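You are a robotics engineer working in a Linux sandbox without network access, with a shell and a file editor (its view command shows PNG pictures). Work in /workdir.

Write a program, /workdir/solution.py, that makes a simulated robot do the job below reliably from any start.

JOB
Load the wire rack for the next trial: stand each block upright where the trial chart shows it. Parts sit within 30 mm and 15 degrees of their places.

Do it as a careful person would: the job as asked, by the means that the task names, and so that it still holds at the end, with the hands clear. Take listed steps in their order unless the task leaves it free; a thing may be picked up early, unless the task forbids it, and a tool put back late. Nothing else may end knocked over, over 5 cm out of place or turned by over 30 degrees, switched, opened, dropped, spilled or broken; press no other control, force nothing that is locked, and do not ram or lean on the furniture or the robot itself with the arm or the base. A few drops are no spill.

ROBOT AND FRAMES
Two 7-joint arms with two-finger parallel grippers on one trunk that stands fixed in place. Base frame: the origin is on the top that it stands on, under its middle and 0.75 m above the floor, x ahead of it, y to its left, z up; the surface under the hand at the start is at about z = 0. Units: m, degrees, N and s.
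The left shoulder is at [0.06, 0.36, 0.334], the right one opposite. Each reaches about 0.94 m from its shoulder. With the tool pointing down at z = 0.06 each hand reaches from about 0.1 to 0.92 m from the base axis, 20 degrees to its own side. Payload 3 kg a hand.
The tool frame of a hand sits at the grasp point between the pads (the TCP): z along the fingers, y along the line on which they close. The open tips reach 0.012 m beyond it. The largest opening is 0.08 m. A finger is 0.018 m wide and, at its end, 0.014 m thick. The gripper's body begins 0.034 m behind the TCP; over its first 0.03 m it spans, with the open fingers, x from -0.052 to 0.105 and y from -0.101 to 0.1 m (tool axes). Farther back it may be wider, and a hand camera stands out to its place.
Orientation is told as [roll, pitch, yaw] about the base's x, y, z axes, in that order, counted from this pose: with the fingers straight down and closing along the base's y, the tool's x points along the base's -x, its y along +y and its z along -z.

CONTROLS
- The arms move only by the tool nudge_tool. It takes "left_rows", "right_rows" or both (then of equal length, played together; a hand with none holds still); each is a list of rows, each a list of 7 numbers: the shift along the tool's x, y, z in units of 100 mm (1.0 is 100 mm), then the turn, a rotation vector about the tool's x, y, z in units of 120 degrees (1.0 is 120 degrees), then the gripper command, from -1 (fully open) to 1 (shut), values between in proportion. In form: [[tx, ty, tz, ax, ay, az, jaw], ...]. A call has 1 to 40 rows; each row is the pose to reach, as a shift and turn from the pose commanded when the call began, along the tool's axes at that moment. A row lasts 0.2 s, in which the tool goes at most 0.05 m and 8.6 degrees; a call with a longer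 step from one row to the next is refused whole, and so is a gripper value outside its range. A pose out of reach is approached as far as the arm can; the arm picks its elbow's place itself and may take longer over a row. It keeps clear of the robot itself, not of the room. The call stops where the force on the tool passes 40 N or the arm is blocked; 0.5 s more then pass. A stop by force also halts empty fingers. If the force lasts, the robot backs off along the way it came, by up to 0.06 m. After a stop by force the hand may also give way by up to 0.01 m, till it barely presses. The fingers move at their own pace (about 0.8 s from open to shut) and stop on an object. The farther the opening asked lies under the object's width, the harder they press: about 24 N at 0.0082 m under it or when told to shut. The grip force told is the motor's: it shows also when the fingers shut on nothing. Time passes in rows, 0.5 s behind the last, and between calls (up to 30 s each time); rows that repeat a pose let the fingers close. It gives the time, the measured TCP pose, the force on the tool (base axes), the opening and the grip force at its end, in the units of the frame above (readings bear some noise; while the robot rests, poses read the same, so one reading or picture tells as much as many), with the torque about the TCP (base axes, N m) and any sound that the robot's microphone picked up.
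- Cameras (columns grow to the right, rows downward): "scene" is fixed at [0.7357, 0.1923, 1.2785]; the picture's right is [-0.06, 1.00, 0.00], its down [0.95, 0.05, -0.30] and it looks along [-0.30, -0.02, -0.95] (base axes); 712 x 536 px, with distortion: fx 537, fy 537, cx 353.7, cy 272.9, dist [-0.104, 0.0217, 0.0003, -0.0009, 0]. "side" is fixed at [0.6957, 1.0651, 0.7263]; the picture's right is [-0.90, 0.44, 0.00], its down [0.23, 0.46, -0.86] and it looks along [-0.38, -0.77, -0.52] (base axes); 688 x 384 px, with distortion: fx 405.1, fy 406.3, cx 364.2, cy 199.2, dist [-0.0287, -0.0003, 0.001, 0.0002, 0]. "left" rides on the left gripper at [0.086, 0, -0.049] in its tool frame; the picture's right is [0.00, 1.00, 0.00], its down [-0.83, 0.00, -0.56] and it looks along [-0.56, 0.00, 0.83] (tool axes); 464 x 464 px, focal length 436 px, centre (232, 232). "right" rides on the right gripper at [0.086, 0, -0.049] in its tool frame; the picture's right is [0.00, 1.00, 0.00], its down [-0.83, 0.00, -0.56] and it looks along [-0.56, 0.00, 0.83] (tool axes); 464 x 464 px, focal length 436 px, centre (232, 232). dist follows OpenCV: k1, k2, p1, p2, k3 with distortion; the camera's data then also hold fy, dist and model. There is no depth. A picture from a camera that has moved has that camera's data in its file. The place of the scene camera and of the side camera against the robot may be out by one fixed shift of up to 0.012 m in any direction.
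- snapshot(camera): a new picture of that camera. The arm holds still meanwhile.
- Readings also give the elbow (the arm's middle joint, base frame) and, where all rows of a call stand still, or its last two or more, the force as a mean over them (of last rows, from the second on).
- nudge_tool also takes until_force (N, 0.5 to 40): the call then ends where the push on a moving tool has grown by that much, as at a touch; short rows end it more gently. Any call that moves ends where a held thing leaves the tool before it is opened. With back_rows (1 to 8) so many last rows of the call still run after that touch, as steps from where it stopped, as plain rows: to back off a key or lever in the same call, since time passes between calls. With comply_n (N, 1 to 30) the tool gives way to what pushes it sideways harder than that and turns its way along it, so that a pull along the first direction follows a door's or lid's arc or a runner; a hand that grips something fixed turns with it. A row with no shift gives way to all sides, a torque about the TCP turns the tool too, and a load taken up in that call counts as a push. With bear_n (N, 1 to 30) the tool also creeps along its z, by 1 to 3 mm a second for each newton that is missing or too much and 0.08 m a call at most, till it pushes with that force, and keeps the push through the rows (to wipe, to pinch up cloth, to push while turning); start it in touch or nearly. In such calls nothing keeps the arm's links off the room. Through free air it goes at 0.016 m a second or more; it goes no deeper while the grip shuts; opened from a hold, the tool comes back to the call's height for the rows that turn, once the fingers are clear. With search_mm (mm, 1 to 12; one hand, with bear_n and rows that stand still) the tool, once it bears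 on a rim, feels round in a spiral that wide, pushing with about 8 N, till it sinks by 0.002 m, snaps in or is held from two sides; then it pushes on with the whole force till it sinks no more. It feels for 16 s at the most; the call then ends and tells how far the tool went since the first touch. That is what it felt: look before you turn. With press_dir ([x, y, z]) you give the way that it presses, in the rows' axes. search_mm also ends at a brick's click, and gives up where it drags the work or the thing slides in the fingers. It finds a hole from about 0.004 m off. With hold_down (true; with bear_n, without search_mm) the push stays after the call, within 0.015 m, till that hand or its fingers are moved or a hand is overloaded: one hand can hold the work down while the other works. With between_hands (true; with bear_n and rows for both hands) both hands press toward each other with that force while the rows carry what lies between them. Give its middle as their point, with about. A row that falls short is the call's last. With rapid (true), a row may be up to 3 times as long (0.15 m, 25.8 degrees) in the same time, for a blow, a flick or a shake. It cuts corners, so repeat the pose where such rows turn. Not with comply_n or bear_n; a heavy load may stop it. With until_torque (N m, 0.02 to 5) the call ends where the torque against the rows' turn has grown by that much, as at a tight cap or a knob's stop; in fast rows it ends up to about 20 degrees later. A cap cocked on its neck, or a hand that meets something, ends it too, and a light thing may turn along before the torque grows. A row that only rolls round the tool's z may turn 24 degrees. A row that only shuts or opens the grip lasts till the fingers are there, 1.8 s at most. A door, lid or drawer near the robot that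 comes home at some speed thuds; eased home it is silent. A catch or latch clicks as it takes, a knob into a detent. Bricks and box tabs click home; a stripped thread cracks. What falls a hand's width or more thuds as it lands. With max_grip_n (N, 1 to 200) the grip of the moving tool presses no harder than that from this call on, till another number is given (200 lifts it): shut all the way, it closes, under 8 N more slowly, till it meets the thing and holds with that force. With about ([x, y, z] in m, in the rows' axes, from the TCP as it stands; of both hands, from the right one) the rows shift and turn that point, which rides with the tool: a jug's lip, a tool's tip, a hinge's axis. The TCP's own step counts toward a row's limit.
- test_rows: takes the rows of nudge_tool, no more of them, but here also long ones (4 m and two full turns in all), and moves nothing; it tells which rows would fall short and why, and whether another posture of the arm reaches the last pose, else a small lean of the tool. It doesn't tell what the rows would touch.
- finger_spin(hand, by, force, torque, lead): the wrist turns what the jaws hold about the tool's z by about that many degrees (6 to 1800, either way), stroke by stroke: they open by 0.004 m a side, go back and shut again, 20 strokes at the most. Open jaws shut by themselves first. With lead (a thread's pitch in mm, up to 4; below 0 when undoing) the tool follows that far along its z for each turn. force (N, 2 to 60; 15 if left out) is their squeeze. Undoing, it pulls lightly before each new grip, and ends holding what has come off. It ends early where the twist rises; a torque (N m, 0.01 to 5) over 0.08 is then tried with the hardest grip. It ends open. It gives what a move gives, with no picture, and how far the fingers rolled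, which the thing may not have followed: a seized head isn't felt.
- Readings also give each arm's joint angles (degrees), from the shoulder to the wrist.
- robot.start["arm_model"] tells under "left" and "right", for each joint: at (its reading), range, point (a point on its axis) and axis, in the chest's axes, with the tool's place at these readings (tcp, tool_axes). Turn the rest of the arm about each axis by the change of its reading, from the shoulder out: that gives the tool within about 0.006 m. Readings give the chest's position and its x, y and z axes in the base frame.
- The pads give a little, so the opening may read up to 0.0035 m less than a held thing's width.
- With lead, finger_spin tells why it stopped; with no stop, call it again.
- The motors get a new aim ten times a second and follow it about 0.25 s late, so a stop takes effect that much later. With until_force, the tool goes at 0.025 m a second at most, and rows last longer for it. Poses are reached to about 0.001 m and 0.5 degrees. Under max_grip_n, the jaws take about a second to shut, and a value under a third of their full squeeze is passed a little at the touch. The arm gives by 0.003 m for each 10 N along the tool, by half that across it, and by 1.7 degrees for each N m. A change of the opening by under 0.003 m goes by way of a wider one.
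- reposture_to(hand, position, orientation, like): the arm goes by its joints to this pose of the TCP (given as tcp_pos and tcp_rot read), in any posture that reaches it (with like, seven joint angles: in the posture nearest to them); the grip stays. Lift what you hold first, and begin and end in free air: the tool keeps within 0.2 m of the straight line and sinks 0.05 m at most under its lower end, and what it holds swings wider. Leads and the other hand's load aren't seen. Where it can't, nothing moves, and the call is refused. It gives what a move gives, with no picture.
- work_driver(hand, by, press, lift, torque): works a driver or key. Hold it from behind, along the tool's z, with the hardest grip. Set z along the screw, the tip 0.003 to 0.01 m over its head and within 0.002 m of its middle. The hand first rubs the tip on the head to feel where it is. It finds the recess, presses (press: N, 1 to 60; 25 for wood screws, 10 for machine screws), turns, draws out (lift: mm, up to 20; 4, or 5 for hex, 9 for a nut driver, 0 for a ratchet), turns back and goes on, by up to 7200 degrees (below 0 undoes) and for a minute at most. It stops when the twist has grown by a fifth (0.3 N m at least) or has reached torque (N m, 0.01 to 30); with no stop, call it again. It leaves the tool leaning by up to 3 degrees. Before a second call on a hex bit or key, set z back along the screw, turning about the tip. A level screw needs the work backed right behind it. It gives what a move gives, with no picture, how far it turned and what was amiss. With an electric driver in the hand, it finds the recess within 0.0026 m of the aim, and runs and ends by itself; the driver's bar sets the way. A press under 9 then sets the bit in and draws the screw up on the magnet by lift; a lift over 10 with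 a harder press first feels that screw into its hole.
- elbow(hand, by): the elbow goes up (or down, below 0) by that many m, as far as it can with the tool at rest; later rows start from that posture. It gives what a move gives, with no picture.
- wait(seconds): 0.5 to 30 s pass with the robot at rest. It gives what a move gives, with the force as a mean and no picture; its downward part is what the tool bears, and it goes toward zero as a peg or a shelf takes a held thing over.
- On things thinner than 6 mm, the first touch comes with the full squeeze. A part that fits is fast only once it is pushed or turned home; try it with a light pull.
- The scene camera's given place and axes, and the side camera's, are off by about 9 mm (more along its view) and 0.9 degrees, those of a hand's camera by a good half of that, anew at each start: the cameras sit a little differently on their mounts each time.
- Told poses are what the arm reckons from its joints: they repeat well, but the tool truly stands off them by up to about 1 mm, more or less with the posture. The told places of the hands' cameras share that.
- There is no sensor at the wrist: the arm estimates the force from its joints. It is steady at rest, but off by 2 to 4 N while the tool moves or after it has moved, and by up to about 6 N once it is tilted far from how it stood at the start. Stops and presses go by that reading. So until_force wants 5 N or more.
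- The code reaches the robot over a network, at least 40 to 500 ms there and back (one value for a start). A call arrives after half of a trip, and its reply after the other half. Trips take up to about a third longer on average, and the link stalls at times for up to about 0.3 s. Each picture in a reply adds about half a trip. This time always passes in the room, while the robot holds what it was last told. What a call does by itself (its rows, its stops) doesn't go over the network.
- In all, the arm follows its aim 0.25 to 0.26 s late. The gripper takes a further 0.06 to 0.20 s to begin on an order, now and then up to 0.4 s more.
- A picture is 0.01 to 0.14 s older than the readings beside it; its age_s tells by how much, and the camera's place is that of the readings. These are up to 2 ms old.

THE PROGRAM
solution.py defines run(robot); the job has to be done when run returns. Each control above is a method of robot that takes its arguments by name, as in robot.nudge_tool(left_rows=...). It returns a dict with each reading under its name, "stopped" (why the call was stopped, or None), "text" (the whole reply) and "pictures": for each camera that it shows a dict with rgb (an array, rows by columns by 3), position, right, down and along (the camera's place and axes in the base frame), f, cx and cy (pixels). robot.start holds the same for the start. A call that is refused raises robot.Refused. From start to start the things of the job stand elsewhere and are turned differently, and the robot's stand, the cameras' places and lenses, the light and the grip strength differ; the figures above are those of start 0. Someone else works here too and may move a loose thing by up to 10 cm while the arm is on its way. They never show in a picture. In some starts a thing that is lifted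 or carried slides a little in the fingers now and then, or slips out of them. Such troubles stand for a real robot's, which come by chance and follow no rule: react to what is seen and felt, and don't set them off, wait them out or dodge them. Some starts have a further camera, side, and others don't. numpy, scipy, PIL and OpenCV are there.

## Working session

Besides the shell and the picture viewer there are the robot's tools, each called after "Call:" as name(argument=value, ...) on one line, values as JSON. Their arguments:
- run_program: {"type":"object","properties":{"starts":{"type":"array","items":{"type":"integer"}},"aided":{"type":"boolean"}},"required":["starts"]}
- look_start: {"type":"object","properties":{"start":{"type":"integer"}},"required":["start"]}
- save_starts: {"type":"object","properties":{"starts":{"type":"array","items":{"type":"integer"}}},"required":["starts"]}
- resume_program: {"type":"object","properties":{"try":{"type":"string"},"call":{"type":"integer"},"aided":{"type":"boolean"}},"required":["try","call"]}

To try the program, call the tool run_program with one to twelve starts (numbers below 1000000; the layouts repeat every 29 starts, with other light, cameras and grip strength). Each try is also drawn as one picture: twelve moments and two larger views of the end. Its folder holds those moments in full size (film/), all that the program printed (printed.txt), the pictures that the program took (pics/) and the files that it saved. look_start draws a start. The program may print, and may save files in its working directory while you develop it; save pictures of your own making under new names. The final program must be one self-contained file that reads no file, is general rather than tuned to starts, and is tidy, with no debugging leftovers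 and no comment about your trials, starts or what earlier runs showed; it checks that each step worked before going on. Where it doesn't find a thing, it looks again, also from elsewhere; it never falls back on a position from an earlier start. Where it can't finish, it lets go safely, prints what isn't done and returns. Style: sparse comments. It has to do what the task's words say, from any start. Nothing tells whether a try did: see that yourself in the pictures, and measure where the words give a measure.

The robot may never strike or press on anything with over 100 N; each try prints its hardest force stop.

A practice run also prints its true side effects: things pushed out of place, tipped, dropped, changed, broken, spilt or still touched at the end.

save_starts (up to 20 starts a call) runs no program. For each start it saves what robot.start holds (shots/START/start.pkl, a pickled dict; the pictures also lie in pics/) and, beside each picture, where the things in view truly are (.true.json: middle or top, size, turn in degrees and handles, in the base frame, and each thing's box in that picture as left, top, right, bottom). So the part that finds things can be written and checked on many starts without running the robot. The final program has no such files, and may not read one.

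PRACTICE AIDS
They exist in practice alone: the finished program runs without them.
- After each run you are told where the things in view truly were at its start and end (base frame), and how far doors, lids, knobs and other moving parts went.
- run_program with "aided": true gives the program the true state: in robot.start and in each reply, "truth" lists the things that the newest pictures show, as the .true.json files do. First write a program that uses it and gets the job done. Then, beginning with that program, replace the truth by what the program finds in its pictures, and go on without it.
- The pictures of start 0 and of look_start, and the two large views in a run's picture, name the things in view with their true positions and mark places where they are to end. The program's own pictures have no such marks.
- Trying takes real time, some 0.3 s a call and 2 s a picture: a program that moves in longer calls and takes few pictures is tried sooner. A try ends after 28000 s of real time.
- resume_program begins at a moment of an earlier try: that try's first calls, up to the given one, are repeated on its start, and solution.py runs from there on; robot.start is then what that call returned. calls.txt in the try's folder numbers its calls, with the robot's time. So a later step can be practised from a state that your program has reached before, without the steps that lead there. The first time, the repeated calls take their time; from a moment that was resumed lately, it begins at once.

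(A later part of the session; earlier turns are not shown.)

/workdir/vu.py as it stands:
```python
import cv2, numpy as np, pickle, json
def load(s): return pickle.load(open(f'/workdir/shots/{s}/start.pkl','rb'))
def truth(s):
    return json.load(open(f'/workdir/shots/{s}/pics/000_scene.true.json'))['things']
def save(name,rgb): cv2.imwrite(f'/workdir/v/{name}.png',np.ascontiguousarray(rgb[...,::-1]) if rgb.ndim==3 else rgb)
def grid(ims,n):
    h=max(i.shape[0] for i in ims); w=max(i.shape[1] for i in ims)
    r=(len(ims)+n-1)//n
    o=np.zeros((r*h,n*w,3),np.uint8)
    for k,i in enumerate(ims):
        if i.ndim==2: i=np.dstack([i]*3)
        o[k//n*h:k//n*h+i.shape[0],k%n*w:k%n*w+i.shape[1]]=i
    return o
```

```bash
cd /workdir; cat src/h_job.py
```

```text
# ---------------------------------------------------------------- the job

RELEASE_OPENING = 0.064
MOST_MOVES = 7
# opening, the hand's shift and turn against the block's faces (the fingers set it straight), price
GRIPS = [(0.076, 0, 0, 0), (0.067, 0, 0, 0.5)]
TIGHT_GRIPS = [(opening, way * aside, way * twist, price) for opening, aside, twist, price in
               ((0.074, 0.005, 0, 1), (0.074, 0, 10, 1.5), (0.078, -0.004, 10, 2), (0.08, 0, 20, 3)) for way in (1, -1)]


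def grip_pose(block, lean):
    """The tool's pose on a block, leaning by some degrees from the block's top toward its -x side."""
    x = np.interp(abs(lean), (0, 25, 55, 60, 90), (0, 0.006, 0.011, 0.012, 0.004)) * -np.sign(lean)
    down = np.interp(abs(lean), (0, 25, 60, 90), (0.022, 0.018, 0.018, 0.035))
    return block.world((x, 0, block.half[2] - down)), block.axes @ turn("y", -lean) @ TOOL_DOWN


def holding(place, load):
    """The tool's pose at which a load stands in a place."""
    R = place.axes @ load.axes.T
    return place.centre - R @ load.centre, R


def bend(P, R, p, r):
    """A path whose inner end is moved to the pose (p, r)."""
    share = np.interp(np.arange(len(P)), (0, 8, len(P) - 1), (1, 1, 0))[:, None]
    return P + share * (p - P[0]), from_rotvec(share * to_rotvec(r @ R[0].T)) @ R


class Pick:
    """A grip on one face of a block, and the ways to it."""

    def __init__(self, block, face, goal, opening, price):
        self.block, self.face, self.goal, self.opening, self.price = block, face, goal, opening, price
        self.arm, self.load = goal.mover.arm, goal.mover.load
        self.tool = Box(goal.P[0, 0], goal.R[0, 0]).seen_from(block.centre, block.axes)

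    def landed(self, place):
        """The block's pose once it is set down in a place."""
        return place.turned("z", -90 * self.face)


class Drop:
    """A place for a load, and the ways to it."""

    def __init__(self, place, goal, price):
        self.place, self.goal, self.price = place, goal, price
        self.cost = price + goal.effort.min()


class Job(Bench):
    def __init__(self, robot):
        super().__init__(robot)
        self.moves, self.mishaps = Counter(), Counter()

    def sheltered(self, block):
        return block.level in self.rack.shelves[1:]

    def in_place(self, block):
        shelf = self.rack.shelves[block.slot // 4]
        x, y, _ = shelf.local(block.centre) - (0, SLOT_PITCH * (1.5 - block.slot % 4), 0)
        yaw = angle_between(block.axes[:, 0], shelf.axes[:, 0]) % 90
        return block.level is shelf and block.upright() and np.hypot(x, y) < 0.023 and min(yaw, 90 - yaw) < 11

    def shows_number(self, block, axes):
        """Whether a block in the rack with these axes has its number in front; waived once it has been moved often."""
        x, y, _ = self.rack.axes[:, 0] @ axes
        return block.numbered[round(np.arctan2(y, x) / (np.pi / 2)) % 4] or self.moves[block.slot] >= 3

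    # -------- choosing what to move

    def slot_places(self, slot, half):
        """Poses in which a block is in a slot, each with a price. The outer ones leave the hand room at the posts."""
        shelf, across = self.rack.shelves[slot // 4], (1.5 - slot % 4) / 1.5
        if slot < 4:
            ways = [(SLOT_DEPTH, 0.15, yaw, 0) for yaw in (0, 90, -90)]
        elif abs(across) == 1:
            ways = [(SLOT_DEPTH, 0.141, 5, 0), (SLOT_DEPTH, 0.137, 0, 0.5), (-0.011, 0.137, 0, 2)]
        else:
            ways = [(SLOT_DEPTH, 0.141, 0, 0), (-0.01, 0.141, 0, 1.5), (-0.01, 0.141, 5, 2), (-0.01, 0.141, -5, 2)]
        return [(Block(shelf.world((x, y * across, half[2])), shelf.axes @ turn("z", yaw * np.sign(across)), shelf, half),
                 price) for x, y, yaw, price in ways]

    def best_drop(self, mover, places, count=40):
        """The cheapest of some places for a load, or None."""
        best, others = None, [b for b in mover.room.boxes if isinstance(b, Block)]
        for place, price in places:
            if (not best or price + 1.5 < best.cost) and all(gap_between(place, b) > 0.003 for b in others):
                goal = station(mover, *holding(place, mover.load), place, RELEASE_OPENING, self.sheltered(place), count=count)
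                if goal and (not best or price + goal.effort.min() < best.cost):
                    best = Drop(place, goal, price)
        return best

    def picks(self, mover, block, grips, faces=range(4)):
        """For each of some faces of a block, the first of some grips that works."""
        for face in faces:
            for opening, aside, twist, price in grips:
                held = block.turned("z", 90 * face)
                held = Box(held.world((0, aside, 0)), held.axes @ turn("z", twist))
                goal = station(mover, *holding(held, mover.load), block, opening, self.sheltered(block), True)
                if goal:
                    yield Pick(block, face, goal, opening, price)
                    break

    def mover_for(self, arm, room, block, lean):
        return Mover(arm, room, block.seen_from(*grip_pose(block, lean)))

    def transfer(self, pick, drop):
        pick.goal.lead_to(drop.goal)
        price = pick.price + drop.price + (pick.arm not in self.busy) + 2 * self.mishaps[pick.block.slot, pick.arm]
        return price + pick.goal.effort.min(), pick, drop

    def direct(self, block):
        """Transfers of a block straight to its slot, and the drops that can set it there."""
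        room, transfers, able = self.room(without=block), [], []
        from_above = block.slot < 4 and block.upright() and not self.sheltered(block)
        grips = GRIPS + TIGHT_GRIPS * (block.level is not TABLE)
        for arm in self.arms:
            for lean in (0, 25) if from_above else (57, 61, 53):
                mover = self.mover_for(arm, room, block, lean)
                drop = self.best_drop(mover, self.slot_places(block.slot, block.half))
                if drop:
                    able.append(drop)
                    faces = [k for k in range(4) if self.shows_number(block, drop.place.axes @ turn("z", -90 * k))]
                    own = [self.transfer(pick, drop) for pick in self.picks(mover, block, grips, faces)]
                    transfers += own
                    if any(cost < 9 for cost, _, _ in own):
                        break
        return transfers, sorted(able, key=lambda drop: drop.cost)

    def lanes(self, but):
        """The table in front of the bottom slots that are still to fill."""
        return [self.rack.shelves[2].part((-0.25, y - 0.11, 0), (-0.06, y + 0.11, 0.1))
                for b in self.blocks if b is not but and b.slot >= 8 and not self.in_place(b)
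                for y in [0.094 * (9.5 - b.slot)]]

    def free_spots(self, block, count):
        """Random upright places on the table with room round them, each with a price."""
        middle, others, lanes = self.rack.centre[1], self.besides(block) + self.fixed.boxes[:-1], self.lanes(block)
        spots = []
        for x, y in RANDOM.uniform((0.14, middle - 0.6), (0.44, min(middle + 0.5, 0.75)), (count, 2)):
            spot = Block((x, y, block.half[2]), turn("z", RANDOM.uniform(-100, 100)), TABLE, block.half)
            if min(b.distance(spot.centre) for b in others) > 0.08:
                in_lanes = sum(gap_between(spot, lane) < 0 for lane in lanes)
                spots.append((spot, 1.5 * in_lanes + 2 * norm(spot.centre - block.centre)))
        return sorted(spots, key=lambda s: s[1])

    def any_picks(self, room, block):
        picks = []
        for grips in (GRIPS, TIGHT_GRIPS):
            for lean in (0, 25, -25, 57, 48, -60) if block.upright() else (57, 45, -55, -70):
                if len({pick.arm for pick in picks}) < 2 and len(picks) < 3:
                    picks += [pick for arm in self.arms
                              for pick in self.picks(self.mover_for(arm, room, block, lean), block, grips)]
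            if picks:
                break
        return picks

    def stepping_stones(self, room, block, able):
        """Spots on the table, the best first, each with the turn that one of some drops gives a block taken from it."""
        stones = []
        for spot, price in self.free_spots(block, 150):
            for drop in able[:3]:
                mover = Mover(drop.goal.mover.arm, room, drop.goal.mover.load)
                goal = station(mover, *holding(spot, mover.load), spot, GRIPS[0][0], False, True, 12)
                if goal:
                    goal.lead_to(drop.goal)
                    stones.append((price + drop.price + goal.effort.min(), spot, drop.place.axes @ spot.axes.T))
                    break
            if not able:
                stones.append((price, spot, None))
            if len(stones) >= 10:
                break
        return sorted(stones, key=lambda stone: stone[0])

    def staging(self, block, able):
        """Transfers of a block to a spot on the table, if possible one from which it can go on to its slot."""
        room = self.room(without=block)
        picks = self.any_picks(room, block)
        for _, spot, onward in self.stepping_stones(room, block, able) if picks else ():
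            transfers = []
            for mover, place in itertools.product({pick.goal.mover for pick in picks},
                                                  [spot.turned("z", a) for a in (0, 90, -90, 180)]):
                fitting = [pick for pick in picks if pick.goal.mover is mover
                           and (not able or self.shows_number(block, onward @ pick.landed(place).axes))]
                drop = fitting and self.best_drop(mover, [(place, 0)], 12)
                transfers += [(pick.price + pick.goal.effort.min() + drop.cost, pick, drop) for pick in fitting if drop]
            if transfers:
                best = {pick.arm: (pick, drop) for _, pick, drop in sorted(transfers, key=lambda t: -t[0])}
                return [self.transfer(*pair) for pair in best.values()]
        return []

    def options(self):
        """Possible next transfers, the best first."""
        waiting = sorted((b for b in self.blocks if not self.in_place(b) and self.moves[b.slot] < MOST_MOVES),
                         key=lambda b: (b.level is TABLE, b.slot // 4, b.slot % 4 in (1, 2), b.slot))
        able = {}
        for block in waiting:
            transfers, able[block] = self.direct(block)
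            yield from sorted(transfers, key=lambda t: t[0])[:2]
        in_way = {b: b.level is not TABLE or any(gap_between(b, lane) < 0 for lane in self.lanes(b)) for b in waiting}
        for block in sorted(waiting, key=lambda b: (self.moves[b.slot], not able[b], not in_way[b])):
            if able[block] or in_way[block] or not self.moves[block.slot]:
                yield from sorted(self.staging(block, able[block]), key=lambda t: t[0])[:2]

    # -------- moving a block

    def step(self):
        """Tries one transfer. Returns False if there is none left to try."""
        for _, pick, drop in self.options():
            arm = pick.arm
            self.park(self.body.other(arm))
            pick.goal.mover = Mover(arm, self.room(arm))
            drop.goal.mover = Mover(arm, self.room(arm, pick.block), pick.load)
            fetch = route(pick.goal.mover, self.body.posture(arm), pick.goal)
            carry = fetch and route(drop.goal.mover, fetch.root().q, drop.goal)
            if carry:
                self.carry_out(pick, drop, fetch, carry)
                return True
        return False

    def carry_out(self, pick, drop, fetch, carry):
        """Moves a block. After any trouble it frees the hand and looks again."""
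        arm, block = pick.arm, pick.block
        self.busy.add(arm)
        self.moves[block.slot] += 1
        try:
            if self.take(pick, fetch, drop.goal.mover):
                self.deliver(pick, drop, carry)
        except Halted as trouble:
            print(f"The block for {slot_name(block.slot)}: {trouble}")
            self.mishaps[block.slot, arm] += 1
            spot = block.centre if block not in self.blocks and self.body.jaw[arm.name] < 1 else self.body.pose(arm)[0]
            self.set_aside(pick)
            self.review([np.r_[spot[:2], 0.05]])

    def take(self, pick, fetch, mover):
        """Watches a block while reaching for it, and lifts it. Returns False if the way in has to be planned anew."""
        body, arm, block, views = self.body, pick.arm, pick.block, []
        body.grip(arm, pick.opening)
        P, R = path = body.travel(pick.goal, fetch)
        try:
            for leg, options in ((slice(-2, 7, -1), {}), (slice(7, None, -1), {"until_force": 10})):
                views.append(body.view(arm))
                if not self.confirm(block, views[-1:]):
                    raise Halted("it is not where it was")
                refine(views, [block], self.screens(block), (3, 2))
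                tool = pick.tool.carried(block.centre, block.axes)
                bent = bend(*path, tool.centre, tool.axes)
                if hand_room(mover, bent[0][None], bent[1][None], block, pick.opening)[0] < 0.25:
                    return False
                P, R = bent
                body.move(arm, P[leg], R[leg], 0.02, **options)
            body.grip(arm, 0)
            self.blocks.remove(block)
            if not body.holds(arm):
                body.grip(arm, pick.opening)
                raise Halted("the fingers missed it")
            self.dev('shut', arm)
            return True
        finally:
            body.back_out(arm, P, R)

    def deliver(self, pick, drop, carry=None):
        body, arm, block, place = self.body, pick.arm, pick.block, drop.place
        self.dev('lifted', arm)
        P, R = body.travel(drop.goal, carry)
        self.dev('carried', arm)
        try:
            body.move(arm, P[:5:-1], R[:5:-1], 0.02)
            self.lower(arm, P[5::-1], R[5::-1], place.level.axes[:, 2])
            block.put(pick.landed(place))
            block.level = place.level
            self.blocks.append(block)
        finally:
            body.back_out(arm, P, R)
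        if not self.confirm(block, [body.view(arm)]):
            raise Halted("it did not stay where it was set")

    def lower(self, arm, P, R, up):
        """Takes a load along the last of its way till it stands, and lets go."""
        with suppress(Halted):
            self.body.move(arm, [*P[:-1], P[-1] + 0.008 * up], R, 0.02, until_force=10)
            self.body.move(arm, [P[-1] - 0.005 * up], R[-1:], 0.0012, until_force=6)
        miss = self.body.pose(arm)[0] - P[-1]
        self.dev('down', arm, miss @ up)
        if not self.body.holds(arm):
            raise Halted("it has left the hand")
        if miss @ up > 0.02 or norm(np.cross(miss, up)) > 0.006:
            raise Halted("something is in its way")
        self.body.grip(arm, self.body.gap(arm) + 0.012)

    def set_aside(self, pick):
        """Stands a block that is still in the hand on the table."""
        arm = pick.arm
        for _ in range(6):
            if self.body.holds(arm):
                drop = self.best_drop(Mover(arm, self.room(arm), pick.load), self.free_spots(pick.block, 80)[:25], 12)
                with suppress(Halted):
                    drop and self.deliver(pick, drop)
        if self.body.holds(arm):
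            p, R = self.body.pose(arm)
            with suppress(Halted):
                self.body.move(arm, [p * (1, 1, 0)], [R], 0.005, until_force=8)
            self.body.grip(arm, OPEN)
            with suppress(Halted):
                self.body.move(arm, [p], [R], 0.02)
        self.body.grip(arm, OPEN)

    def dev(self, tag, arm, *a):
        pass

    def unfilled(self):
        return sorted(set(range(len(TILES))) - {b.slot for b in self.blocks if self.in_place(b)})

    def work(self):
        """Fills the rack, and looks it over till it is right. Returns what is not done."""
        if not self.survey():
            return ["the rack or the chart was not found, so no block was moved"]
        if not self.complete():
            self.review()
        for _ in range(4):
            while self.step():
                pass
            self.review()
            if not self.unfilled():
                break
        return [f"{slot_name(slot)} is not filled as the chart shows" for slot in self.unfilled()]


def slot_name(slot):
    return f"place {slot % 4 + 1} of the {('top', 'middle', 'bottom')[slot // 4]} shelf"


def run(robot):
    job = Job(robot)
    undone = job.work()
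    for arm in job.arms:
        job.park(arm)
    print("Not done: " + "; ".join(undone) if undone else "All blocks stand where the chart shows them.")
```

```bash
cd /workdir; cat harness.py dev.py sub.py rec.py sim.py
```

```text
import sys,os,time
sys.path.insert(0,'/workdir')
from rec import *
class J(Job):
    def log(s,*a): print(s.body.robot.n,f"t{s.body.state['time_s']:.0f}",*a,file=s.body.robot.log)
    def dev(s,tag,arm,*a):
        if tag=='down': s.log('  down',round(a[0]*1000,1),s.body.gap(arm))
        else: s.dev_hand=tag; s.body.view(arm); s.dev_hand=None
    def carry_out(s,p,d,*a):
        s.log(f"== {p.block.slot}{p.arm.name[0]} lean {angle_between(p.load.axes[:,2],-UP):.0f}{'' if d.place.level is not TABLE else ' staging'} price {p.price} from {p.block.centre.round(3)} cpu {time.process_time():.0f}"); super().carry_out(p,d,*a)
    def review(s,*a):
        s.log('review',*a); super().review(*a); s.log(' reviewed',len(s.blocks),s.unfilled(),s.rack.place.round(3))
    def refit(s,b,views):
        r=super().refit(b,views)
        if r is None: s.log('  gone',b.slot,b.centre.round(3))
        return r
def run(robot):
    r=Rec(robot); j=J(r); r.job=j; import dev
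    dev.print=lambda *a:j.log('  !!',*a)
    try:
        u=j.work()
        for a in j.arms: j.park(a)
        print('undone',j.unfilled(),'moves',sum(j.moves.values()),'mishaps',sum(j.mishaps.values()),f'cpu {time.process_time():.0f}')
    except Exception: j.log(traceback.format_exc()); print('EXC')
import glob,os,sys,time
for _f in sorted(glob.glob('/workdir/src/*.py')): exec(compile(open(_f).read(),_f,'exec'))
from vu import load,truth,save,grid,pickle,json
np.set_printoptions(precision=4,suppress=True,linewidth=170)
def views_of(path,s,scene=False):
    S=pickle.load(open(path,'rb')); d=load(s%29); arms=[Arm(h,d) for h in SIDES]
    mounts={c:np.zeros(6) for c in('left','right','scene')}; V=[]
    for c,r in S:
        if c=='scene' and not scene: continue
        st=r['state']; balls=[];boxes=[]
        for A in arms:
            q=A.posture(st[A.name+'_joint angles']); balls+=list(zip(A.balls(*A.frames(q)),BALL_RADII)); boxes+=[b.carried(*A.tool(q)) for b in A.hand(st[A.name+'_finger_gap'])]+A.column
        V.append(View(c,r['pictures'][c],mounts[c],balls,boxes))
    return V,mounts
def true_blocks(s):
    return [Block(t['centre'],turn('z',t['yaw']),TABLE,np.array(t['size'])/2) for t in truth(s%29) if t['name']=='block']
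def draw(v,boxes,fx=1,lines=()):
    im=cv2.resize(v.rgb.astype(np.uint8),None,fx=fx,fy=fx,interpolation=cv2.INTER_CUBIC)
    def px(p): return tuple((((p+0.5)*fx-0.5)*16).round().astype(int).tolist())
    for b in boxes:
        u,d=v.project(b.corners()); f=faces_seen(b.local(v.pose()[0]),b.half)
        if d.min()>0.02:
            for i,j in EDGES[f>0]: cv2.line(im,px(u[i]),px(u[j]),(255,0,255),1,cv2.LINE_AA,4)
    for L in lines:
        u,d=v.project(np.array(L))
        for i in range(len(u)-1):
            if d[i:i+2].min()>0.02: cv2.line(im,px(u[i]),px(u[i+1]),(255,0,0),1,cv2.LINE_AA,4)
    return im
def yaw_of(b): return np.degrees(np.arctan2(b.axes[1,0],b.axes[0,0]))
def compare(b,T):
    k=np.argmin([norm(t.centre-b.centre) for t in T]); t=T[k]
    return k,((b.centre-t.centre)*1000).round(1),round((yaw_of(b)-yaw_of(t)+45)%90-45,1)
def sub(path,old,new,n=1):
    path='/workdir/src/'+[f for f in __import__('os').listdir('/workdir/src') if f.startswith(path)][0]
    s=open(path).read(); assert s.count(old)>=1,(path,old); open(path,'w').write(s.replace(old,new) if n==0 else s.replace(old,new,n))
# development harness: records views and calls
from dev import *
import traceback
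class Rec:
    def __init__(s,robot): s.r=robot; s.start=robot.start; s.Refused=robot.Refused; s.job=None; s.log=open('log.txt','w',buffering=1); s.state=robot.start; s.n=0
    def __getattr__(s,name):
        def f(**k):
            r=getattr(s.r,name)(**k); s.n+=1
            caller=[fr.name for fr in traceback.extract_stack()[:-1] if '/src/' in fr.filename and not fr.name.startswith('<')]
            if name=='snapshot':
                c=k['camera']; pic=dict(r['pictures'][c]); pic['png']=cv2.imencode('.png',pic.pop('rgb'))[1].tobytes(); J=s.job
                rec=dict(n=s.n,camera=c,pic=pic,state={a:b for a,b in s.state.items() if a not in('pictures','arm_model','truth')},mounts={a:b.copy() for a,b in J.body.mounts.items()},truth=r.get('truth'),tag=(['-']+[c for c in caller if c not in('view','look','look_at')])[-1],callers=caller,
                    blocks=[(b.centre,b.axes,b.half,getattr(b,'slot',None),-1 if b.level is TABLE else int(np.argmin([abs(b.level.centre[2]-x.centre[2]) for x in J.rack.shelves]))) for b in J.blocks],rack=J.rack and J.rack.place,chart=J.chart and J.chart.place,hand=getattr(J,'dev_hand',None))
                with open('views.pkl','ab') as o: pickle.dump(rec,o)
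            else:
                before=s.state; s.state=r; short=False
                if name=='nudge_tool':
                    h='left' if 'left_rows' in k else 'right'; R=turn('xyz',before[h+'_tcp_rot'])@TOOL_DOWN
                    short=norm(before[h+'_tcp_pos']+R@k[h+'_rows'][-1][:3]/10-r[h+"_tcp_pos"])>0.006
                if k.get('until_force',99)<7 and r['stopped'] and 'as was asked' in r['stopped']: pass
                elif r['stopped'] or short: print(s.n,name,caller[-3:],{a:b for a,b in k.items() if 'rows' not in a},(r['stopped'] or [l for l in r['text'].split('\n') if 'reach' in l or 'short' in l] or 'short')[:110],file=s.log)
            return r
        return f
def records(path):
    out=[]
    with open(path+'/views.pkl','rb') as f:
        while True:
            try: out.append(pickle.load(f))
            except EOFError: return out
def rgb_of(r): return cv2.imdecode(np.frombuffer(r['pic']['png'],np.uint8),1)
_d=load(0)
class Fake:
    start=_d
def view_of(r,mounts=None):
    b=Body(Fake); b.state=r['state']; b.mounts=mounts or r['mounts']
    class R_:
        def snapshot(s,camera): return {'pictures':{camera:{**r['pic'],'rgb':rgb_of(r)}}}
    b.robot=R_(); v=b.view(b.arms[r['camera']]); v.body=b; v.arm=b.arms[r['camera']]; return v
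def all_true(s):
    T=[]
    for f in glob.glob(f'/workdir/shots/{s%29}/pics/*.true.json'):
        for t in json.load(open(f))['things']:
            if t['name']=='block' and all(norm(np.array(t['centre'])-c)>0.01 for c in T): T.append(np.array(t['centre']))
    return np.array(T)
# kinematic stand-in for the robot, to check the planner alone
from rec import *
class Sim:
    class Refused(Exception): pass
    def __init__(s,start):
        s.start=load(start); s.arms={h:Arm(h,s.start) for h in SIDES}; s.q={h:s.arms[h].posture(s.start[h+'_joint angles']) for h in SIDES}; s.gap={h:0.08 for h in SIDES}; s.t=0
        s.start={**s.start,**s.reply()}
    def reply(s):
        r={'stopped':None,'time_s':s.t}
        for h,A in s.arms.items():
            p,R=A.tool(s.q[h]); r[h+'_tcp_pos']=p; r[h+'_tcp_rot']=Rotation.from_matrix(R@TOOL_DOWN).as_euler('xyz',degrees=True)
            r[h+'_joint angles']=(np.degrees(s.q[h])-[0,0,0,0,0,180,0])*A.signs; r[h+'_finger_gap']=s.gap[h]; r[h+'_force']=[0,0,0]
        return r
    def nudge_tool(s,**k):
        h='left' if 'left_rows' in k else 'right'; rows=np.array(k[h+'_rows']); A=s.arms[h]; p,R=A.tool(s.q[h]); q=s.q[h][None]
        assert len(rows)<=40 and norm(np.diff(np.vstack([np.zeros(3),rows[:,:3]]),axis=0)).max()<=0.5
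        for r in rows:
            p1,R1=p+R@r[:3]/10,R@from_rotvec(np.radians(r[3:6]*120)); p0,R0=A.tool(q[0]); w=to_rotvec(R1@R0.T)
            for t in (0.5,1,1): q=A.step(q,p0+(p1-p0)*t,from_rotvec(w*t)@R0)
        s.q[h]=q[0]; s.gap[h]=max(0.04*(1-rows[-1,6]),0.052); s.t+=1+0.2*len(rows); return s.reply()
    def elbow(s,hand,by):
        A=s.arms[hand]; q=s.q[hand][None]; p,R=A.tool(q); z=A.elbow_height(q)+by
        for _ in range(200):
            h=A.elbow_height(q)
            if (z-h)*np.sign(by)<0.005: break
            rise=(A.elbow_height(q[:,None]+1e-3*np.eye(7))-h[:,None])/1e-3
            q=A.step(q+0.02*unit(A.step(q,p,R,unit(rise)*np.sign(by))-A.step(q,p,R)),p,R)
        s.q[hand]=q[0]; s.t+=2; return s.reply()
Y0=[.201,.101,.051,.001,.201,.301,.001,.001,.101,.001,.201,.401,.101,.051,.401,.201,.001,None,.201,.001,.001,.151,.101,.001,.201,.101,None,.051,None]
def all_truth(s):
    best=[]
    for f in glob.glob(f'/workdir/shots/{s}/pics/*.true.json'):
        T=[t for t in json.load(open(f))['things'] if t['name']=='block']
        if len(T)>len(best): best=T
    return best
class Dry(Job):
    def survey(s):
        T=all_truth(s.n); y=Y0[s.n] or round(T[7]['centre'][1]-0.149,3)
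        for a in s.arms: s.rise(a)
        for a in s.arms[::-1]: s.park(a)
        s.rack=Rack(0.523,y,0.7)
        for i,t in enumerate(T):
            lv=TABLE if t['centre'][2]<0.1 else s.rack.shelves[1]; x,yy,_=lv.local(t['centre'])
            b=Block(lv.world((x,yy,BLOCK_HALF[2])),lv.axes@turn('z',t['yaw']),lv); b.slot=i; s.blocks.append(b)
            if i not in(5,7,11):
                near=np.argsort([-b.turned('z',90*k).axes[0,0] for k in range(4)])[:2]
                b.numbered=[k!=2 if 2 in near else k in near for k in range(4)]
        s.chart=Chart(0.57,y-0.502,-123); s.furnish(); s.out=[]
        s.body.view=lambda arm:None
        return True
    def confirm(s,*a): return True
    def review(s,*a): s.out.append('R')
    def carry_out(s,p,d,*a):
        s.out.append(f"{p.block.slot}{p.arm.name[0]}{angle_between(p.load.axes[:,2],-UP):.0f}{'' if d.place.level is not TABLE else '*'}{'!'*int(p.price>=1)}"); super().carry_out(p,d,*a)
if __name__=='__main__':
    import dev; dev.refine=lambda *a,**k:None
    for n in map(int,sys.argv[1:]):
        t=time.time(); r=Sim(n); j=Dry(r); j.n=n
        try: j.work()
        except Exception as e: print('EXC',traceback.format_exc()[-300:])
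        print(n,round(j.rack.centre[1],2),sum(j.in_place(b) for b in j.blocks),len(j.blocks),f'cpu {time.time()-t:.0f} t {r.t:.0f}',' '.join(j.out),[b.slot for b in j.blocks if b.slot not in(5,7,11) and b.axes[0,0]<-0.7],flush=True)
```

View /workdir/start0/pics/000_scene.png

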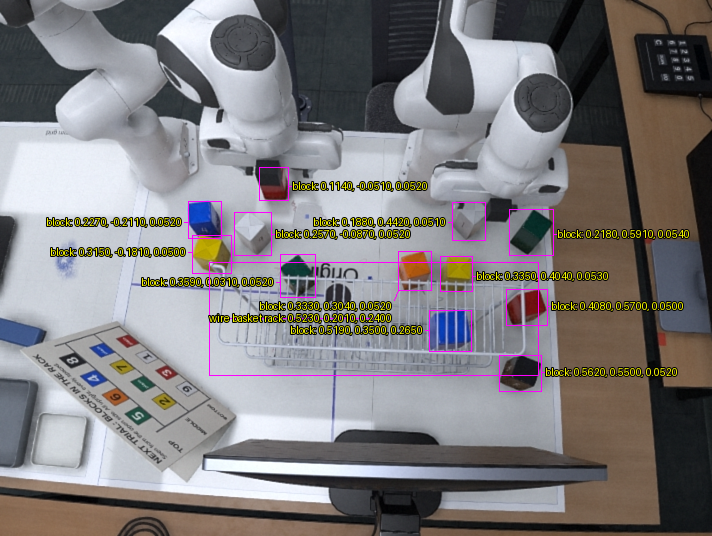

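```bash
cd /workdir; ls; ls runs | tail -20; cat t58.py; cat t55.py; cat t49.py; cat t47.py | head -40; cat t54.py
```

```text
__pycache__
base.py
dev.py
harness.py
kin.py
labels.pkl
o1.txt
o2.txt
pics
rec.py
runs
s1.txt
s2.txt
shots
sim.py
sol_survey.py
solution.py
src
st3.pkl
st9.pkl
start0
sub.py
survey_poses.py
t1.py
t10.py
t11.py
t12.py
t13.py
t14.py
t15.py
t16.py
t17.py
t18.py
t19.py
t2.py
t20.py
t21.py
t22.py
t23.py
t24.py
t25.py
t26.py
t27.py
t28.py
t29.py
t3.py
t30.py
t31.py
t32.py
t33.pkl
t33.py
t34.py
t35.py
t36.py
t37.py
t4.py
t40.py
t41.py
t42.py
t43.py
t44.py
t45.py
t46.py
t47.py
t48.pkl
t48.py
t49.pkl
t49.py
t5.py
t50.py
t51.py
t52.py
t53.pkl
t53.py
t54.py
t55.py
t56.pkl
t56.py
t57.py
t58.py
t59.py
t6.py
t60.py
t61.py
t7.py
t8.py
t9.py
v
vu.py
007_start11
007_start5
008_start0
008_start11
008_start13
008_start3
009_start30
009_start31
009_start33
009_start36
009_start37
009_start39
009_start43
010_start13
011_start0
012_start0
013_start13
013_start44
013_start59
013_start61
from t55 import *
rs=np.random.default_rng(1); ims=[]
for name,D in (('single',singles()),('multi',dataset(3))):
    out={}
    for s,n,j,V,true,*_ in D:
      for b in true:
        c0,a0=b.centre,b.axes
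        for d in (0.002,0.002,0.01,0.02,0.06):
            a=shifted(b,d,rs)
            if min(gap_between(a,o) for o in j.besides(b))<0: continue
            b.centre,b.axes=a.centre,a.axes; r=j.refit(b,V)
            k='gone' if r is None else ('moved' if seems_moved(b,r,V) else 'stay')+(' bad' if norm(r.centre-c0)>0.008 else '')
            out.setdefault(d,Counter())[k]+=1
            if d==0.002 and k!='stay': print(name,s,n,b.slot,k,r and (r.centre-c0).round(3)); ims.append(cv2.resize(draw(V[0],[r or b]),(280,280))[::-1,::-1])
            b.centre,b.axes=c0,a0
    print(name,out,flush=True)
save('a',grid(ims[:24],6))
from t49 import *
def singles():
  for s in (13,44,59,61):
    A=records(f'runs/013_start{s}'); m,halves=good_mounts(A,s); slot=None
    for r in A:
        if r['tag'] not in('take','deliver') or r['hand'] or not tr(r): continue
        v=view_of(r,m); j=job_of(r,s); p,_=v.body.pose(v.arm)
        b=min(j.blocks,key=lambda b:norm(b.centre-p)+0.002*angle_between(b.centre-v.origin,v.told_axes[:,2]))
        T=tr(r); t=T[norm(np.array([t['centre'] for t in T])-b.centre).argmin()]
        if norm(t['centre']-b.centre)>0.035: continue
        b.centre=t['centre']-0.001*UP
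        if b.upright():
            d=(t['yaw']-yaw_of(b)+45)%90-45; b.axes=from_rotvec(np.radians(d)*b.level.axes[:,2])@b.axes
        yield s,r['n'],j,[v],[b],r['tag']
def shifted(b,d,rs):
    return Block(b.centre+b.level.axes@turn('z',rs.uniform(0,360))@(d,0,0),from_rotvec(np.radians(rs.normal(0,1.5))*b.level.axes[:,2])@b.axes,b.level,b.half)
if __name__=='__main__':
  rs=np.random.default_rng(1)
  for name,D in (('single',singles()),('multi',dataset(2))):
    out={}
    for s,n,j,V,true,*_ in D:
      for b in true:
        for d in (0.002,0.005,0.01,0.015,0.025,0.05,0.08):
            a=shifted(b,d,rs); t=a.turned(); f,sh=refine(V,[t],j.screens(b),(6,4,3,2,2),anchor=a)
            if sh[0]>0.4: out.setdefault(d,[]).append((f[0],norm(t.centre-b.centre),b.slot in(8,10)))
    for d,o in out.items():
        o=np.array(o); W=o[:,2]>0; q=[0,2,10,50,90,98,100]
        print(name,d,len(o),'col',np.percentile(o[~W,0],q).round(2),'white',np.percentile(o[W,0],q).round(2),'err',np.percentile(o[:,1]*1000,[50,90]).round(1),'bad>.5',((o[:,0]>0.5)&(o[:,1]>0.008)).mean().round(2))
from t48 import *
import dev
def unpack(p,rack):
    b=Block(p[0],p[1],TABLE if p[4]<0 else rack.shelves[p[4]],p[2]); b.slot=p[3]; return b
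def clutter(views,t,others):
    g=np.linspace(-0.8,0.8,7); vals=[]
    for v in views:
        eye=t.local(v.pose()[0])
        for k in range(3):
            if abs(eye[k])>t.half[k]+0.25*norm(eye):
                pts=t.world(np.array([np.roll((np.sign(eye[k]),a,b),k) for a in g for b in g])*t.half)
                vals.append(v.grain[v.index(v.project(pts[v.sees(pts,others)])[0])][:,2])
    vals=np.concatenate(vals+[np.zeros(0)]); return vals.mean() if len(vals)>10 else 0
def dataset(step=1):
    cache={}
    for s,g,m,B,true,false,rp,cp,C in pickle.load(open('t48.pkl','rb'))[::step]:
        A=cache.get(s) or records(f'runs/013_start{s}'); cache={s:A}
        j=Job(Sim(s%29)); j.rack,j.chart=Rack(*rp),Chart(*cp); j.blocks=[unpack(p,j.rack) for p in B]
        yield s,A[g[0]]['n'],j,[view_of(A[i],m) for i in g],[j.blocks[i] for i in true],[unpack(p,j.rack) for p in false],C
if __name__=='__main__':
  out={}
  for s,n,j,V,true,false,C in dataset():
    for U,reaches,scr in ((0.0009,(6,4,3,2,2),0),(0.0014,(6,4,3,2,2),0),(0.0014,(6,4,3,2,2),1),(0.002,(5,4,3,2,2),1)):
        dev.EDGE_UNIT=U; rs=np.random.default_rng(1)
        for b in true+false:
            ok=b in true; t=b.turned(); others=j.screens(b) if scr else j.besides(b)
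            if ok: t=Block(b.centre+b.level.axes[:,:2]@rs.uniform(-0.0035,0.0035,2),from_rotvec(np.radians(rs.uniform(-6,6))*b.level.axes[:,2])@b.axes,b.level)
            f,sh=refine(V,[t],others,reaches)
            if ok or all(gap_between(t,o)>-0.005 for o in j.blocks) and norm(C-t.centre).min()>0.015:
                out.setdefault((U,scr),[]).append((ok,f[0],sh[0],clutter(V,t,j.screens(b)),norm(t.centre-b.centre),-1 if b.slot is None else b.slot,b.level is TABLE,s,n,min(gap_between(t,o) for o in j.rack.boxes())))
  pickle.dump(out,open('t49.pkl','wb'))
  for k,o in out.items():
    o=np.array(o,float); r=o[:,1]*o[:,2]/(o[:,2]+0.15); T=(o[:,0]>0)&(o[:,2]>0.9); F=o[:,0]==0
    print(k,T.sum(),F.sum(),'true',np.percentile(r[T],[0,2,5,10,25,50]).round(2),'false',np.percentile(r[F],[50,90,98,100]).round(2),'err',np.percentile(o[T,4]*1000,[50,90,100]).round(1),'clutter',np.percentile(o[T,3],[50,90,98,100]).round(2),np.percentile(o[F&(r>0.5),3],[0,10,25,50]).round(2))
from t43 import *
def good_mounts(A,s):
    k=next(i for i,r in enumerate(A) if r['tag']=='take'); j=job_of(A[k],s); R=[r for r in A[:k] if s!=59 or r['tag']!='overview' or r['n']>100]
    m={a:b.copy() for a,b in A[k]['mounts'].items()}; refine([view_of(r,m) for r in R],j.blocks,j.rack.boxes(),(3,2,2),mounts=m); return m,{b.slot:b.half for b in j.blocks}
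def groups(A):
    G=[]; 
    for i,r in enumerate(A):
        if 'review' in r['callers'] and 'search' not in r['callers'] and r['tag'] in('views_round','shelf_views'):
            if G and G[-1][-1]==i-1 and sum(A[k]['tag']=='shelf_views' for k in G[-1])<4: G[-1].append(i)
            else: G.append([i])
    return G
if __name__=='__main__':
  for s in (13,44,59,61):
    A=records(f'runs/013_start{s}'); print(s,[(A[g[0]]['n'],len(g)) for g in groups(A)])
  A=records('runs/013_start44'); 
  for t in tr(A[groups(A)[-1][-1]])+tr(A[groups(A)[3][1]]): print(t)
from t47 import *
D=pickle.load(open('t53.pkl','rb'))
def flap(im,w=15):
    c=im.shape[1]//2; p=np.log(im[:,c-w:c+w].mean((1,2))+15)
    line=np.minimum(p[:-4],p[4:])-p[2:-2]
    return line[1:14].max()-line[-14:-1].max()
for name in (5,7,11):
    print(name,np.array([sum(flap(im)*sh for sh,im in S if sh>0.8) for s,n,S in D if n==name]).round(3)*1000)
```

```bash
cd /workdir; for s in 44 59 61; do echo "== $s"; grep -h '^[0-9]* t[0-9]' runs/013_start$s/log.txt | grep -v down | cut -c1-130 | head -70; done
```

```text
== 44
99 t256 == 2l lean 0 price 0 from [ 0.308 -0.158  0.051] cpu 58
123 t320 == 5l lean 57 price 0 from [0.154 0.448 0.053] cpu 65
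143 t373 == 6l lean 61 price 0 from [0.351 0.365 0.051] cpu 73
155 t404   !! The block for place 3 of the middle shelf: it has left the hand
156 t407 review [array([0.3384, 0.4759, 0.05  ])]
181 t463  reviewed 12 [0, 1, 3, 4, 6, 7, 8, 9, 10, 11] [0.524 0.2   0.5  ]
182 t476 == 1r lean 25 staging price 0 from [0.243 0.352 0.051] cpu 95
194 t505   !! The block for place 2 of the top shelf: stopped in row 11 (right hand): the held thing left the tool; the commanded 
195 t507 review [array([0.2889, 0.2429, 0.05  ])]
213 t540   gone 11 [0.339 0.19  0.052]
223 t571  reviewed 12 [0, 1, 2, 3, 4, 6, 7, 8, 9, 10, 11] [0.524 0.201 0.375]
223 t571 == 2r lean 25 price 0 from [0.512 0.146 0.468] cpu 111
228 t583   gone 2 [0.512 0.146 0.468]
229 t586   !! The block for place 3 of the top shelf: it is not where it was
230 t587 review [array([0.5124, 0.1457, 0.05  ])]
249 t630  reviewed 12 [0, 1, 3, 4, 6, 7, 8, 9, 10, 11] [0.525 0.202 0.375]
249 t630 == 10l lean 0 staging price 0 from [0.389 0.287 0.051] cpu 128
269 t680 == 1l lean 57 price 0 from [0.312 0.29  0.027] cpu 132
285 t713   !! The block for place 2 of the top shelf: stopped in row 10 (left hand): the held thing left the tool; the commanded p
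286 t716 review [array([0.382 , 0.2554, 0.05  ])]
303 t741  reviewed 12 [0, 1, 3, 4, 6, 7, 8, 9, 10, 11] [0.524 0.201 0.625]
303 t741 == 3l lean 25 price 0 from [0.5   0.521 0.051] cpu 149
316 t782   !! The block for place 4 of the top shelf: it has left the hand
317 t785 review [array([0.5315, 0.6256, 0.05  ])]
336 t826  reviewed 12 [0, 1, 3, 4, 6, 7, 8, 9, 10, 11] [0.524 0.2   0.5  ]
336 t826 == 3l lean 25 price 0 from [0.503 0.543 0.051] cpu 162
355 t881 == 8r lean 53 price 0 from [ 0.184 -0.095  0.051] cpu 169
374 t944 == 9l lean 57 price 0 from [0.263 0.597 0.05 ] cpu 180
406 t1034 == 0r lean 0 staging price 0 from [0.116 0.045 0.051] cpu 189
432 t1098 == 0l lean 0 price 0 from [ 0.219 -0.089  0.051] cpu 193
453 t1150 == 4r lean 0 staging price 0 from [ 0.314 -0.022  0.051] cpu 201
465 t1179   !! The block for place 1 of the middle shelf: stopped in row 9 (right hand): the held thing left the tool; the command
466 t1181 review [array([ 0.28  , -0.0909,  0.05  ])]
487 t1228  reviewed 12 [1, 4, 6, 7, 10, 11] [0.524 0.2   0.5  ]
488 t1240 == 11r lean 57 staging price 0 from [0.344 0.126 0.026] cpu 220
510 t1301 == 6l lean 70 staging price 1 from [0.402 0.571 0.027] cpu 229
529 t1343 == 6l lean 57 price 0 from [0.419 0.554 0.051] cpu 234
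542 t1378   !! The block for place 3 of the middle shelf: stopped in row 12 (left hand): the held thing left the tool; the command
543 t1380 review [array([0.3652, 0.2352, 0.05  ])]
607 t1532  reviewed 12 [1, 4, 6, 7, 10, 11] [0.524 0.2   0.625]
607 t1532 == 4l lean 0 staging price 0 from [ 0.292 -0.061  0.05 ] cpu 290
618 t1568   !! The block for place 1 of the middle shelf: stopped in row 6 (left hand): the held thing left the tool; the commande
619 t1570 review [array([ 0.2462, -0.0164,  0.05  ])]
638 t1610  reviewed 12 [1, 2, 4, 6, 7, 10, 11] [0.524 0.2   0.5  ]
638 t1610 == 2l lean 0 price 0 from [0.508 0.147 0.466] cpu 304
641 t1618   gone 2 [0.508 0.147 0.466]
642 t1620   !! The block for place 3 of the top shelf: it is not where it was
643 t1621 review [array([0.5079, 0.147 , 0.05  ])]
667 t1673  reviewed 12 [1, 4, 6, 7, 10, 11] [0.524 0.201 0.375]
668 t1684 == 11r lean 0 staging price 0 from [0.226 0.147 0.051] cpu 334
681 t1713   !! The block for place 4 of the bottom shelf: it has left the hand
682 t1715 review [array([0.1994, 0.1272, 0.05  ])]
697 t1750   gone 4 [ 0.26  -0.021  0.05 ]
703 t1768  reviewed 12 [1, 4, 6, 7, 10, 11] [0.524 0.2   0.625]
706 t1780 == 4r lean 0 staging price 0 from [ 0.258 -0.036  0.05 ] cpu 352
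724 t1819 == 11r lean 57 staging price 0 from [0.296 0.075 0.028] cpu 358
742 t1863 == 4r lean 0 staging price 0 from [ 0.303 -0.083  0.051] cpu 366
761 t1915 review
771 t1938  reviewed 12 [1, 2, 4, 6, 7, 10, 11] [0.524 0.2   0.625]
771 t1938 == 2l lean 0 price 0.5 from [0.512 0.146 0.468] cpu 373
789 t1978 review
797 t1993  reviewed 12 [1, 4, 6, 7, 10, 11] [0.524 0.201 0.375]
797 t1993 review
805 t2012  reviewed 12 [1, 4, 6, 7, 10, 11] [0.524 0.2   0.5  ]
805 t2012 review
813 t2028  reviewed 12 [1, 4, 6, 7, 10, 11] [0.524 0.201 0.25 ]
== 59
95 t242   gone None [0.182 0.432 0.053]
99 t248 review
153 t378  reviewed 12 [0, 1, 2, 3, 4, 5, 6, 7, 8, 9, 10, 11] [0.522 0.101 0.75 ]
153 t378 == 0l lean 0 price 0 from [ 0.188 -0.169  0.05 ] cpu 83
176 t426 == 3l lean 0 price 0 from [0.518 0.46  0.051] cpu 87
197 t480 == 1r lean 25 price 0 from [0.383 0.251 0.051] cpu 90
218 t533 == 2l lean 0 price 0 from [ 0.253 -0.339  0.051] cpu 93
240 t581 == 5l lean 57 price 0 from [0.233 0.374 0.053] cpu 96
265 t639 == 10l lean 53 price 0 from [0.291 0.104 0.05 ] cpu 109
294 t722 == 6r lean 57 price 0 from [0.134 0.177 0.051] cpu 113
313 t770 == 11r lean 61 price 0 from [ 0.35  -0.003  0.052] cpu 118
341 t850 == 9l lean 57 price 0 from [0.42  0.437 0.049] cpu 126
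365 t913 == 4l lean 25 staging price 0 from [ 0.152 -0.254  0.049] cpu 130
384 t957 == 8l lean 0 staging price 0 from [ 0.14  -0.037  0.051] cpu 133
404 t998 review
414 t1016  reviewed 12 [4, 7, 8] [0.522 0.102 0.375]
415 t1025 == 8r lean 57 price 0 from [0.158 0.008 0.051] cpu 142
437 t1080 review
447 t1103  reviewed 12 [4, 7] [0.522 0.102 0.5  ]
447 t1103 review
455 t1118  reviewed 12 [2, 4, 7] [0.522 0.102 0.375]
455 t1118 == 2l lean 0 price 0.5 from [0.508 0.045 0.468] cpu 158
458 t1129   gone 2 [0.508 0.045 0.468]
459 t1131   !! The block for place 3 of the top shelf: it is not where it was
460 t1132 review [array([0.5076, 0.0455, 0.05  ])]
474 t1159  reviewed 12 [4, 7] [0.522 0.102 0.625]
474 t1159 review
482 t1174  reviewed 12 [3, 4, 7] [0.522 0.101 0.75 ]
== 61
106 t245 == 7l lean 61 price 1.5 from [0.52  0.15  0.265] cpu 51
116 t275 == 7r lean 61 price 1 from [0.503 0.145 0.265] cpu 54
123 t289 == 7r lean 61 price 3 from [0.508 0.148 0.264] cpu 58
127 t296 == 7r lean 61 price 1.5 from [0.519 0.149 0.266] cpu 61
131 t303 == 7r lean 61 price 1.5 from [0.518 0.148 0.266] cpu 63
148 t344 == 0r lean 25 price 0 from [ 0.325 -0.055  0.05 ] cpu 67
170 t398 == 1r lean 25 price 0 from [0.312 0.413 0.052] cpu 78
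193 t462 == 3l lean 25 price 0 from [0.57  0.36  0.051] cpu 81
215 t517 == 4r lean 57 price 0 from [ 0.288 -0.399  0.049] cpu 86
237 t575 == 5l lean 61 price 0 from [0.196 0.419 0.053] cpu 90
261 t630 == 8l lean 61 price 0 from [ 0.266 -0.287  0.051] cpu 96
270 t662 == 8r lean 53 price 0 from [ 0.269 -0.287  0.051] cpu 101
290 t715 == 11r lean 57 price 0 from [ 0.18  -0.15   0.051] cpu 108
311 t772 == 11r lean 61 price 0 from [ 0.518 -0.147  0.059] cpu 111
336 t836 == 9l lean 53 price 0 from [0.437 0.34  0.05 ] cpu 117
356 t891 == 2r lean 57 staging price 0 from [ 0.152 -0.263  0.051] cpu 123
376 t940 == 2l lean 0 price 0 from [ 0.331 -0.352  0.051] cpu 128
396 t994 == 6r lean 0 staging price 0 from [0.214 0.246 0.051] cpu 132
417 t1045 == 6l lean 57 price 0 from [0.387 0.311 0.051] cpu 135
428 t1069   !! The block for place 3 of the middle shelf: it has left the hand
429 t1071 review [array([0.421 , 0.3512, 0.05  ])]
448 t1112  reviewed 12 [2, 6, 10] [0.523 0.001 0.625]
448 t1112 == 2l lean 0 price 0.5 from [ 0.504 -0.055  0.469] cpu 149
453 t1126   gone 2 [ 0.504 -0.055  0.469]
454 t1127   !! The block for place 3 of the top shelf: it is not where it was
455 t1128 review [array([ 0.504 , -0.0554,  0.05  ])]
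471 t1161  reviewed 12 [6, 7, 10] [0.523 0.001 0.875]
471 t1161 == 10l lean 0 staging price 0 from [0.36  0.207 0.05 ] cpu 163
492 t1213 == 10r lean 57 price 0 from [ 0.281 -0.038  0.051] cpu 169
503 t1244   !! The block for place 3 of the bottom shelf: stopped in row 9 (right hand): the force on the tool changed by as much 
504 t1246 review [array([0.2756, 0.0489, 0.05  ])]
519 t1273   gone 10 [ 0.271 -0.052  0.051]
570 t1416  reviewed 12 [6, 7, 10] [ 0.523 -0.002  1.375]
570 t1416 == 10r lean 53 price 0 from [0.208 0.003 0.05 ] cpu 235
591 t1479 review
599 t1497  reviewed 12 [6, 7] [ 0.523 -0.001  1.   ]
599 t1497 review
607 t1514  reviewed 12 [6, 7] [ 0.523 -0.     0.75 ]
607 t1514 review
615 t1530  reviewed 12 [6, 7] [ 0.523 -0.     0.625]
615 t1530 review
623 t1546  reviewed 12 [6, 7] [ 0.523 -0.001  0.75 ]
```

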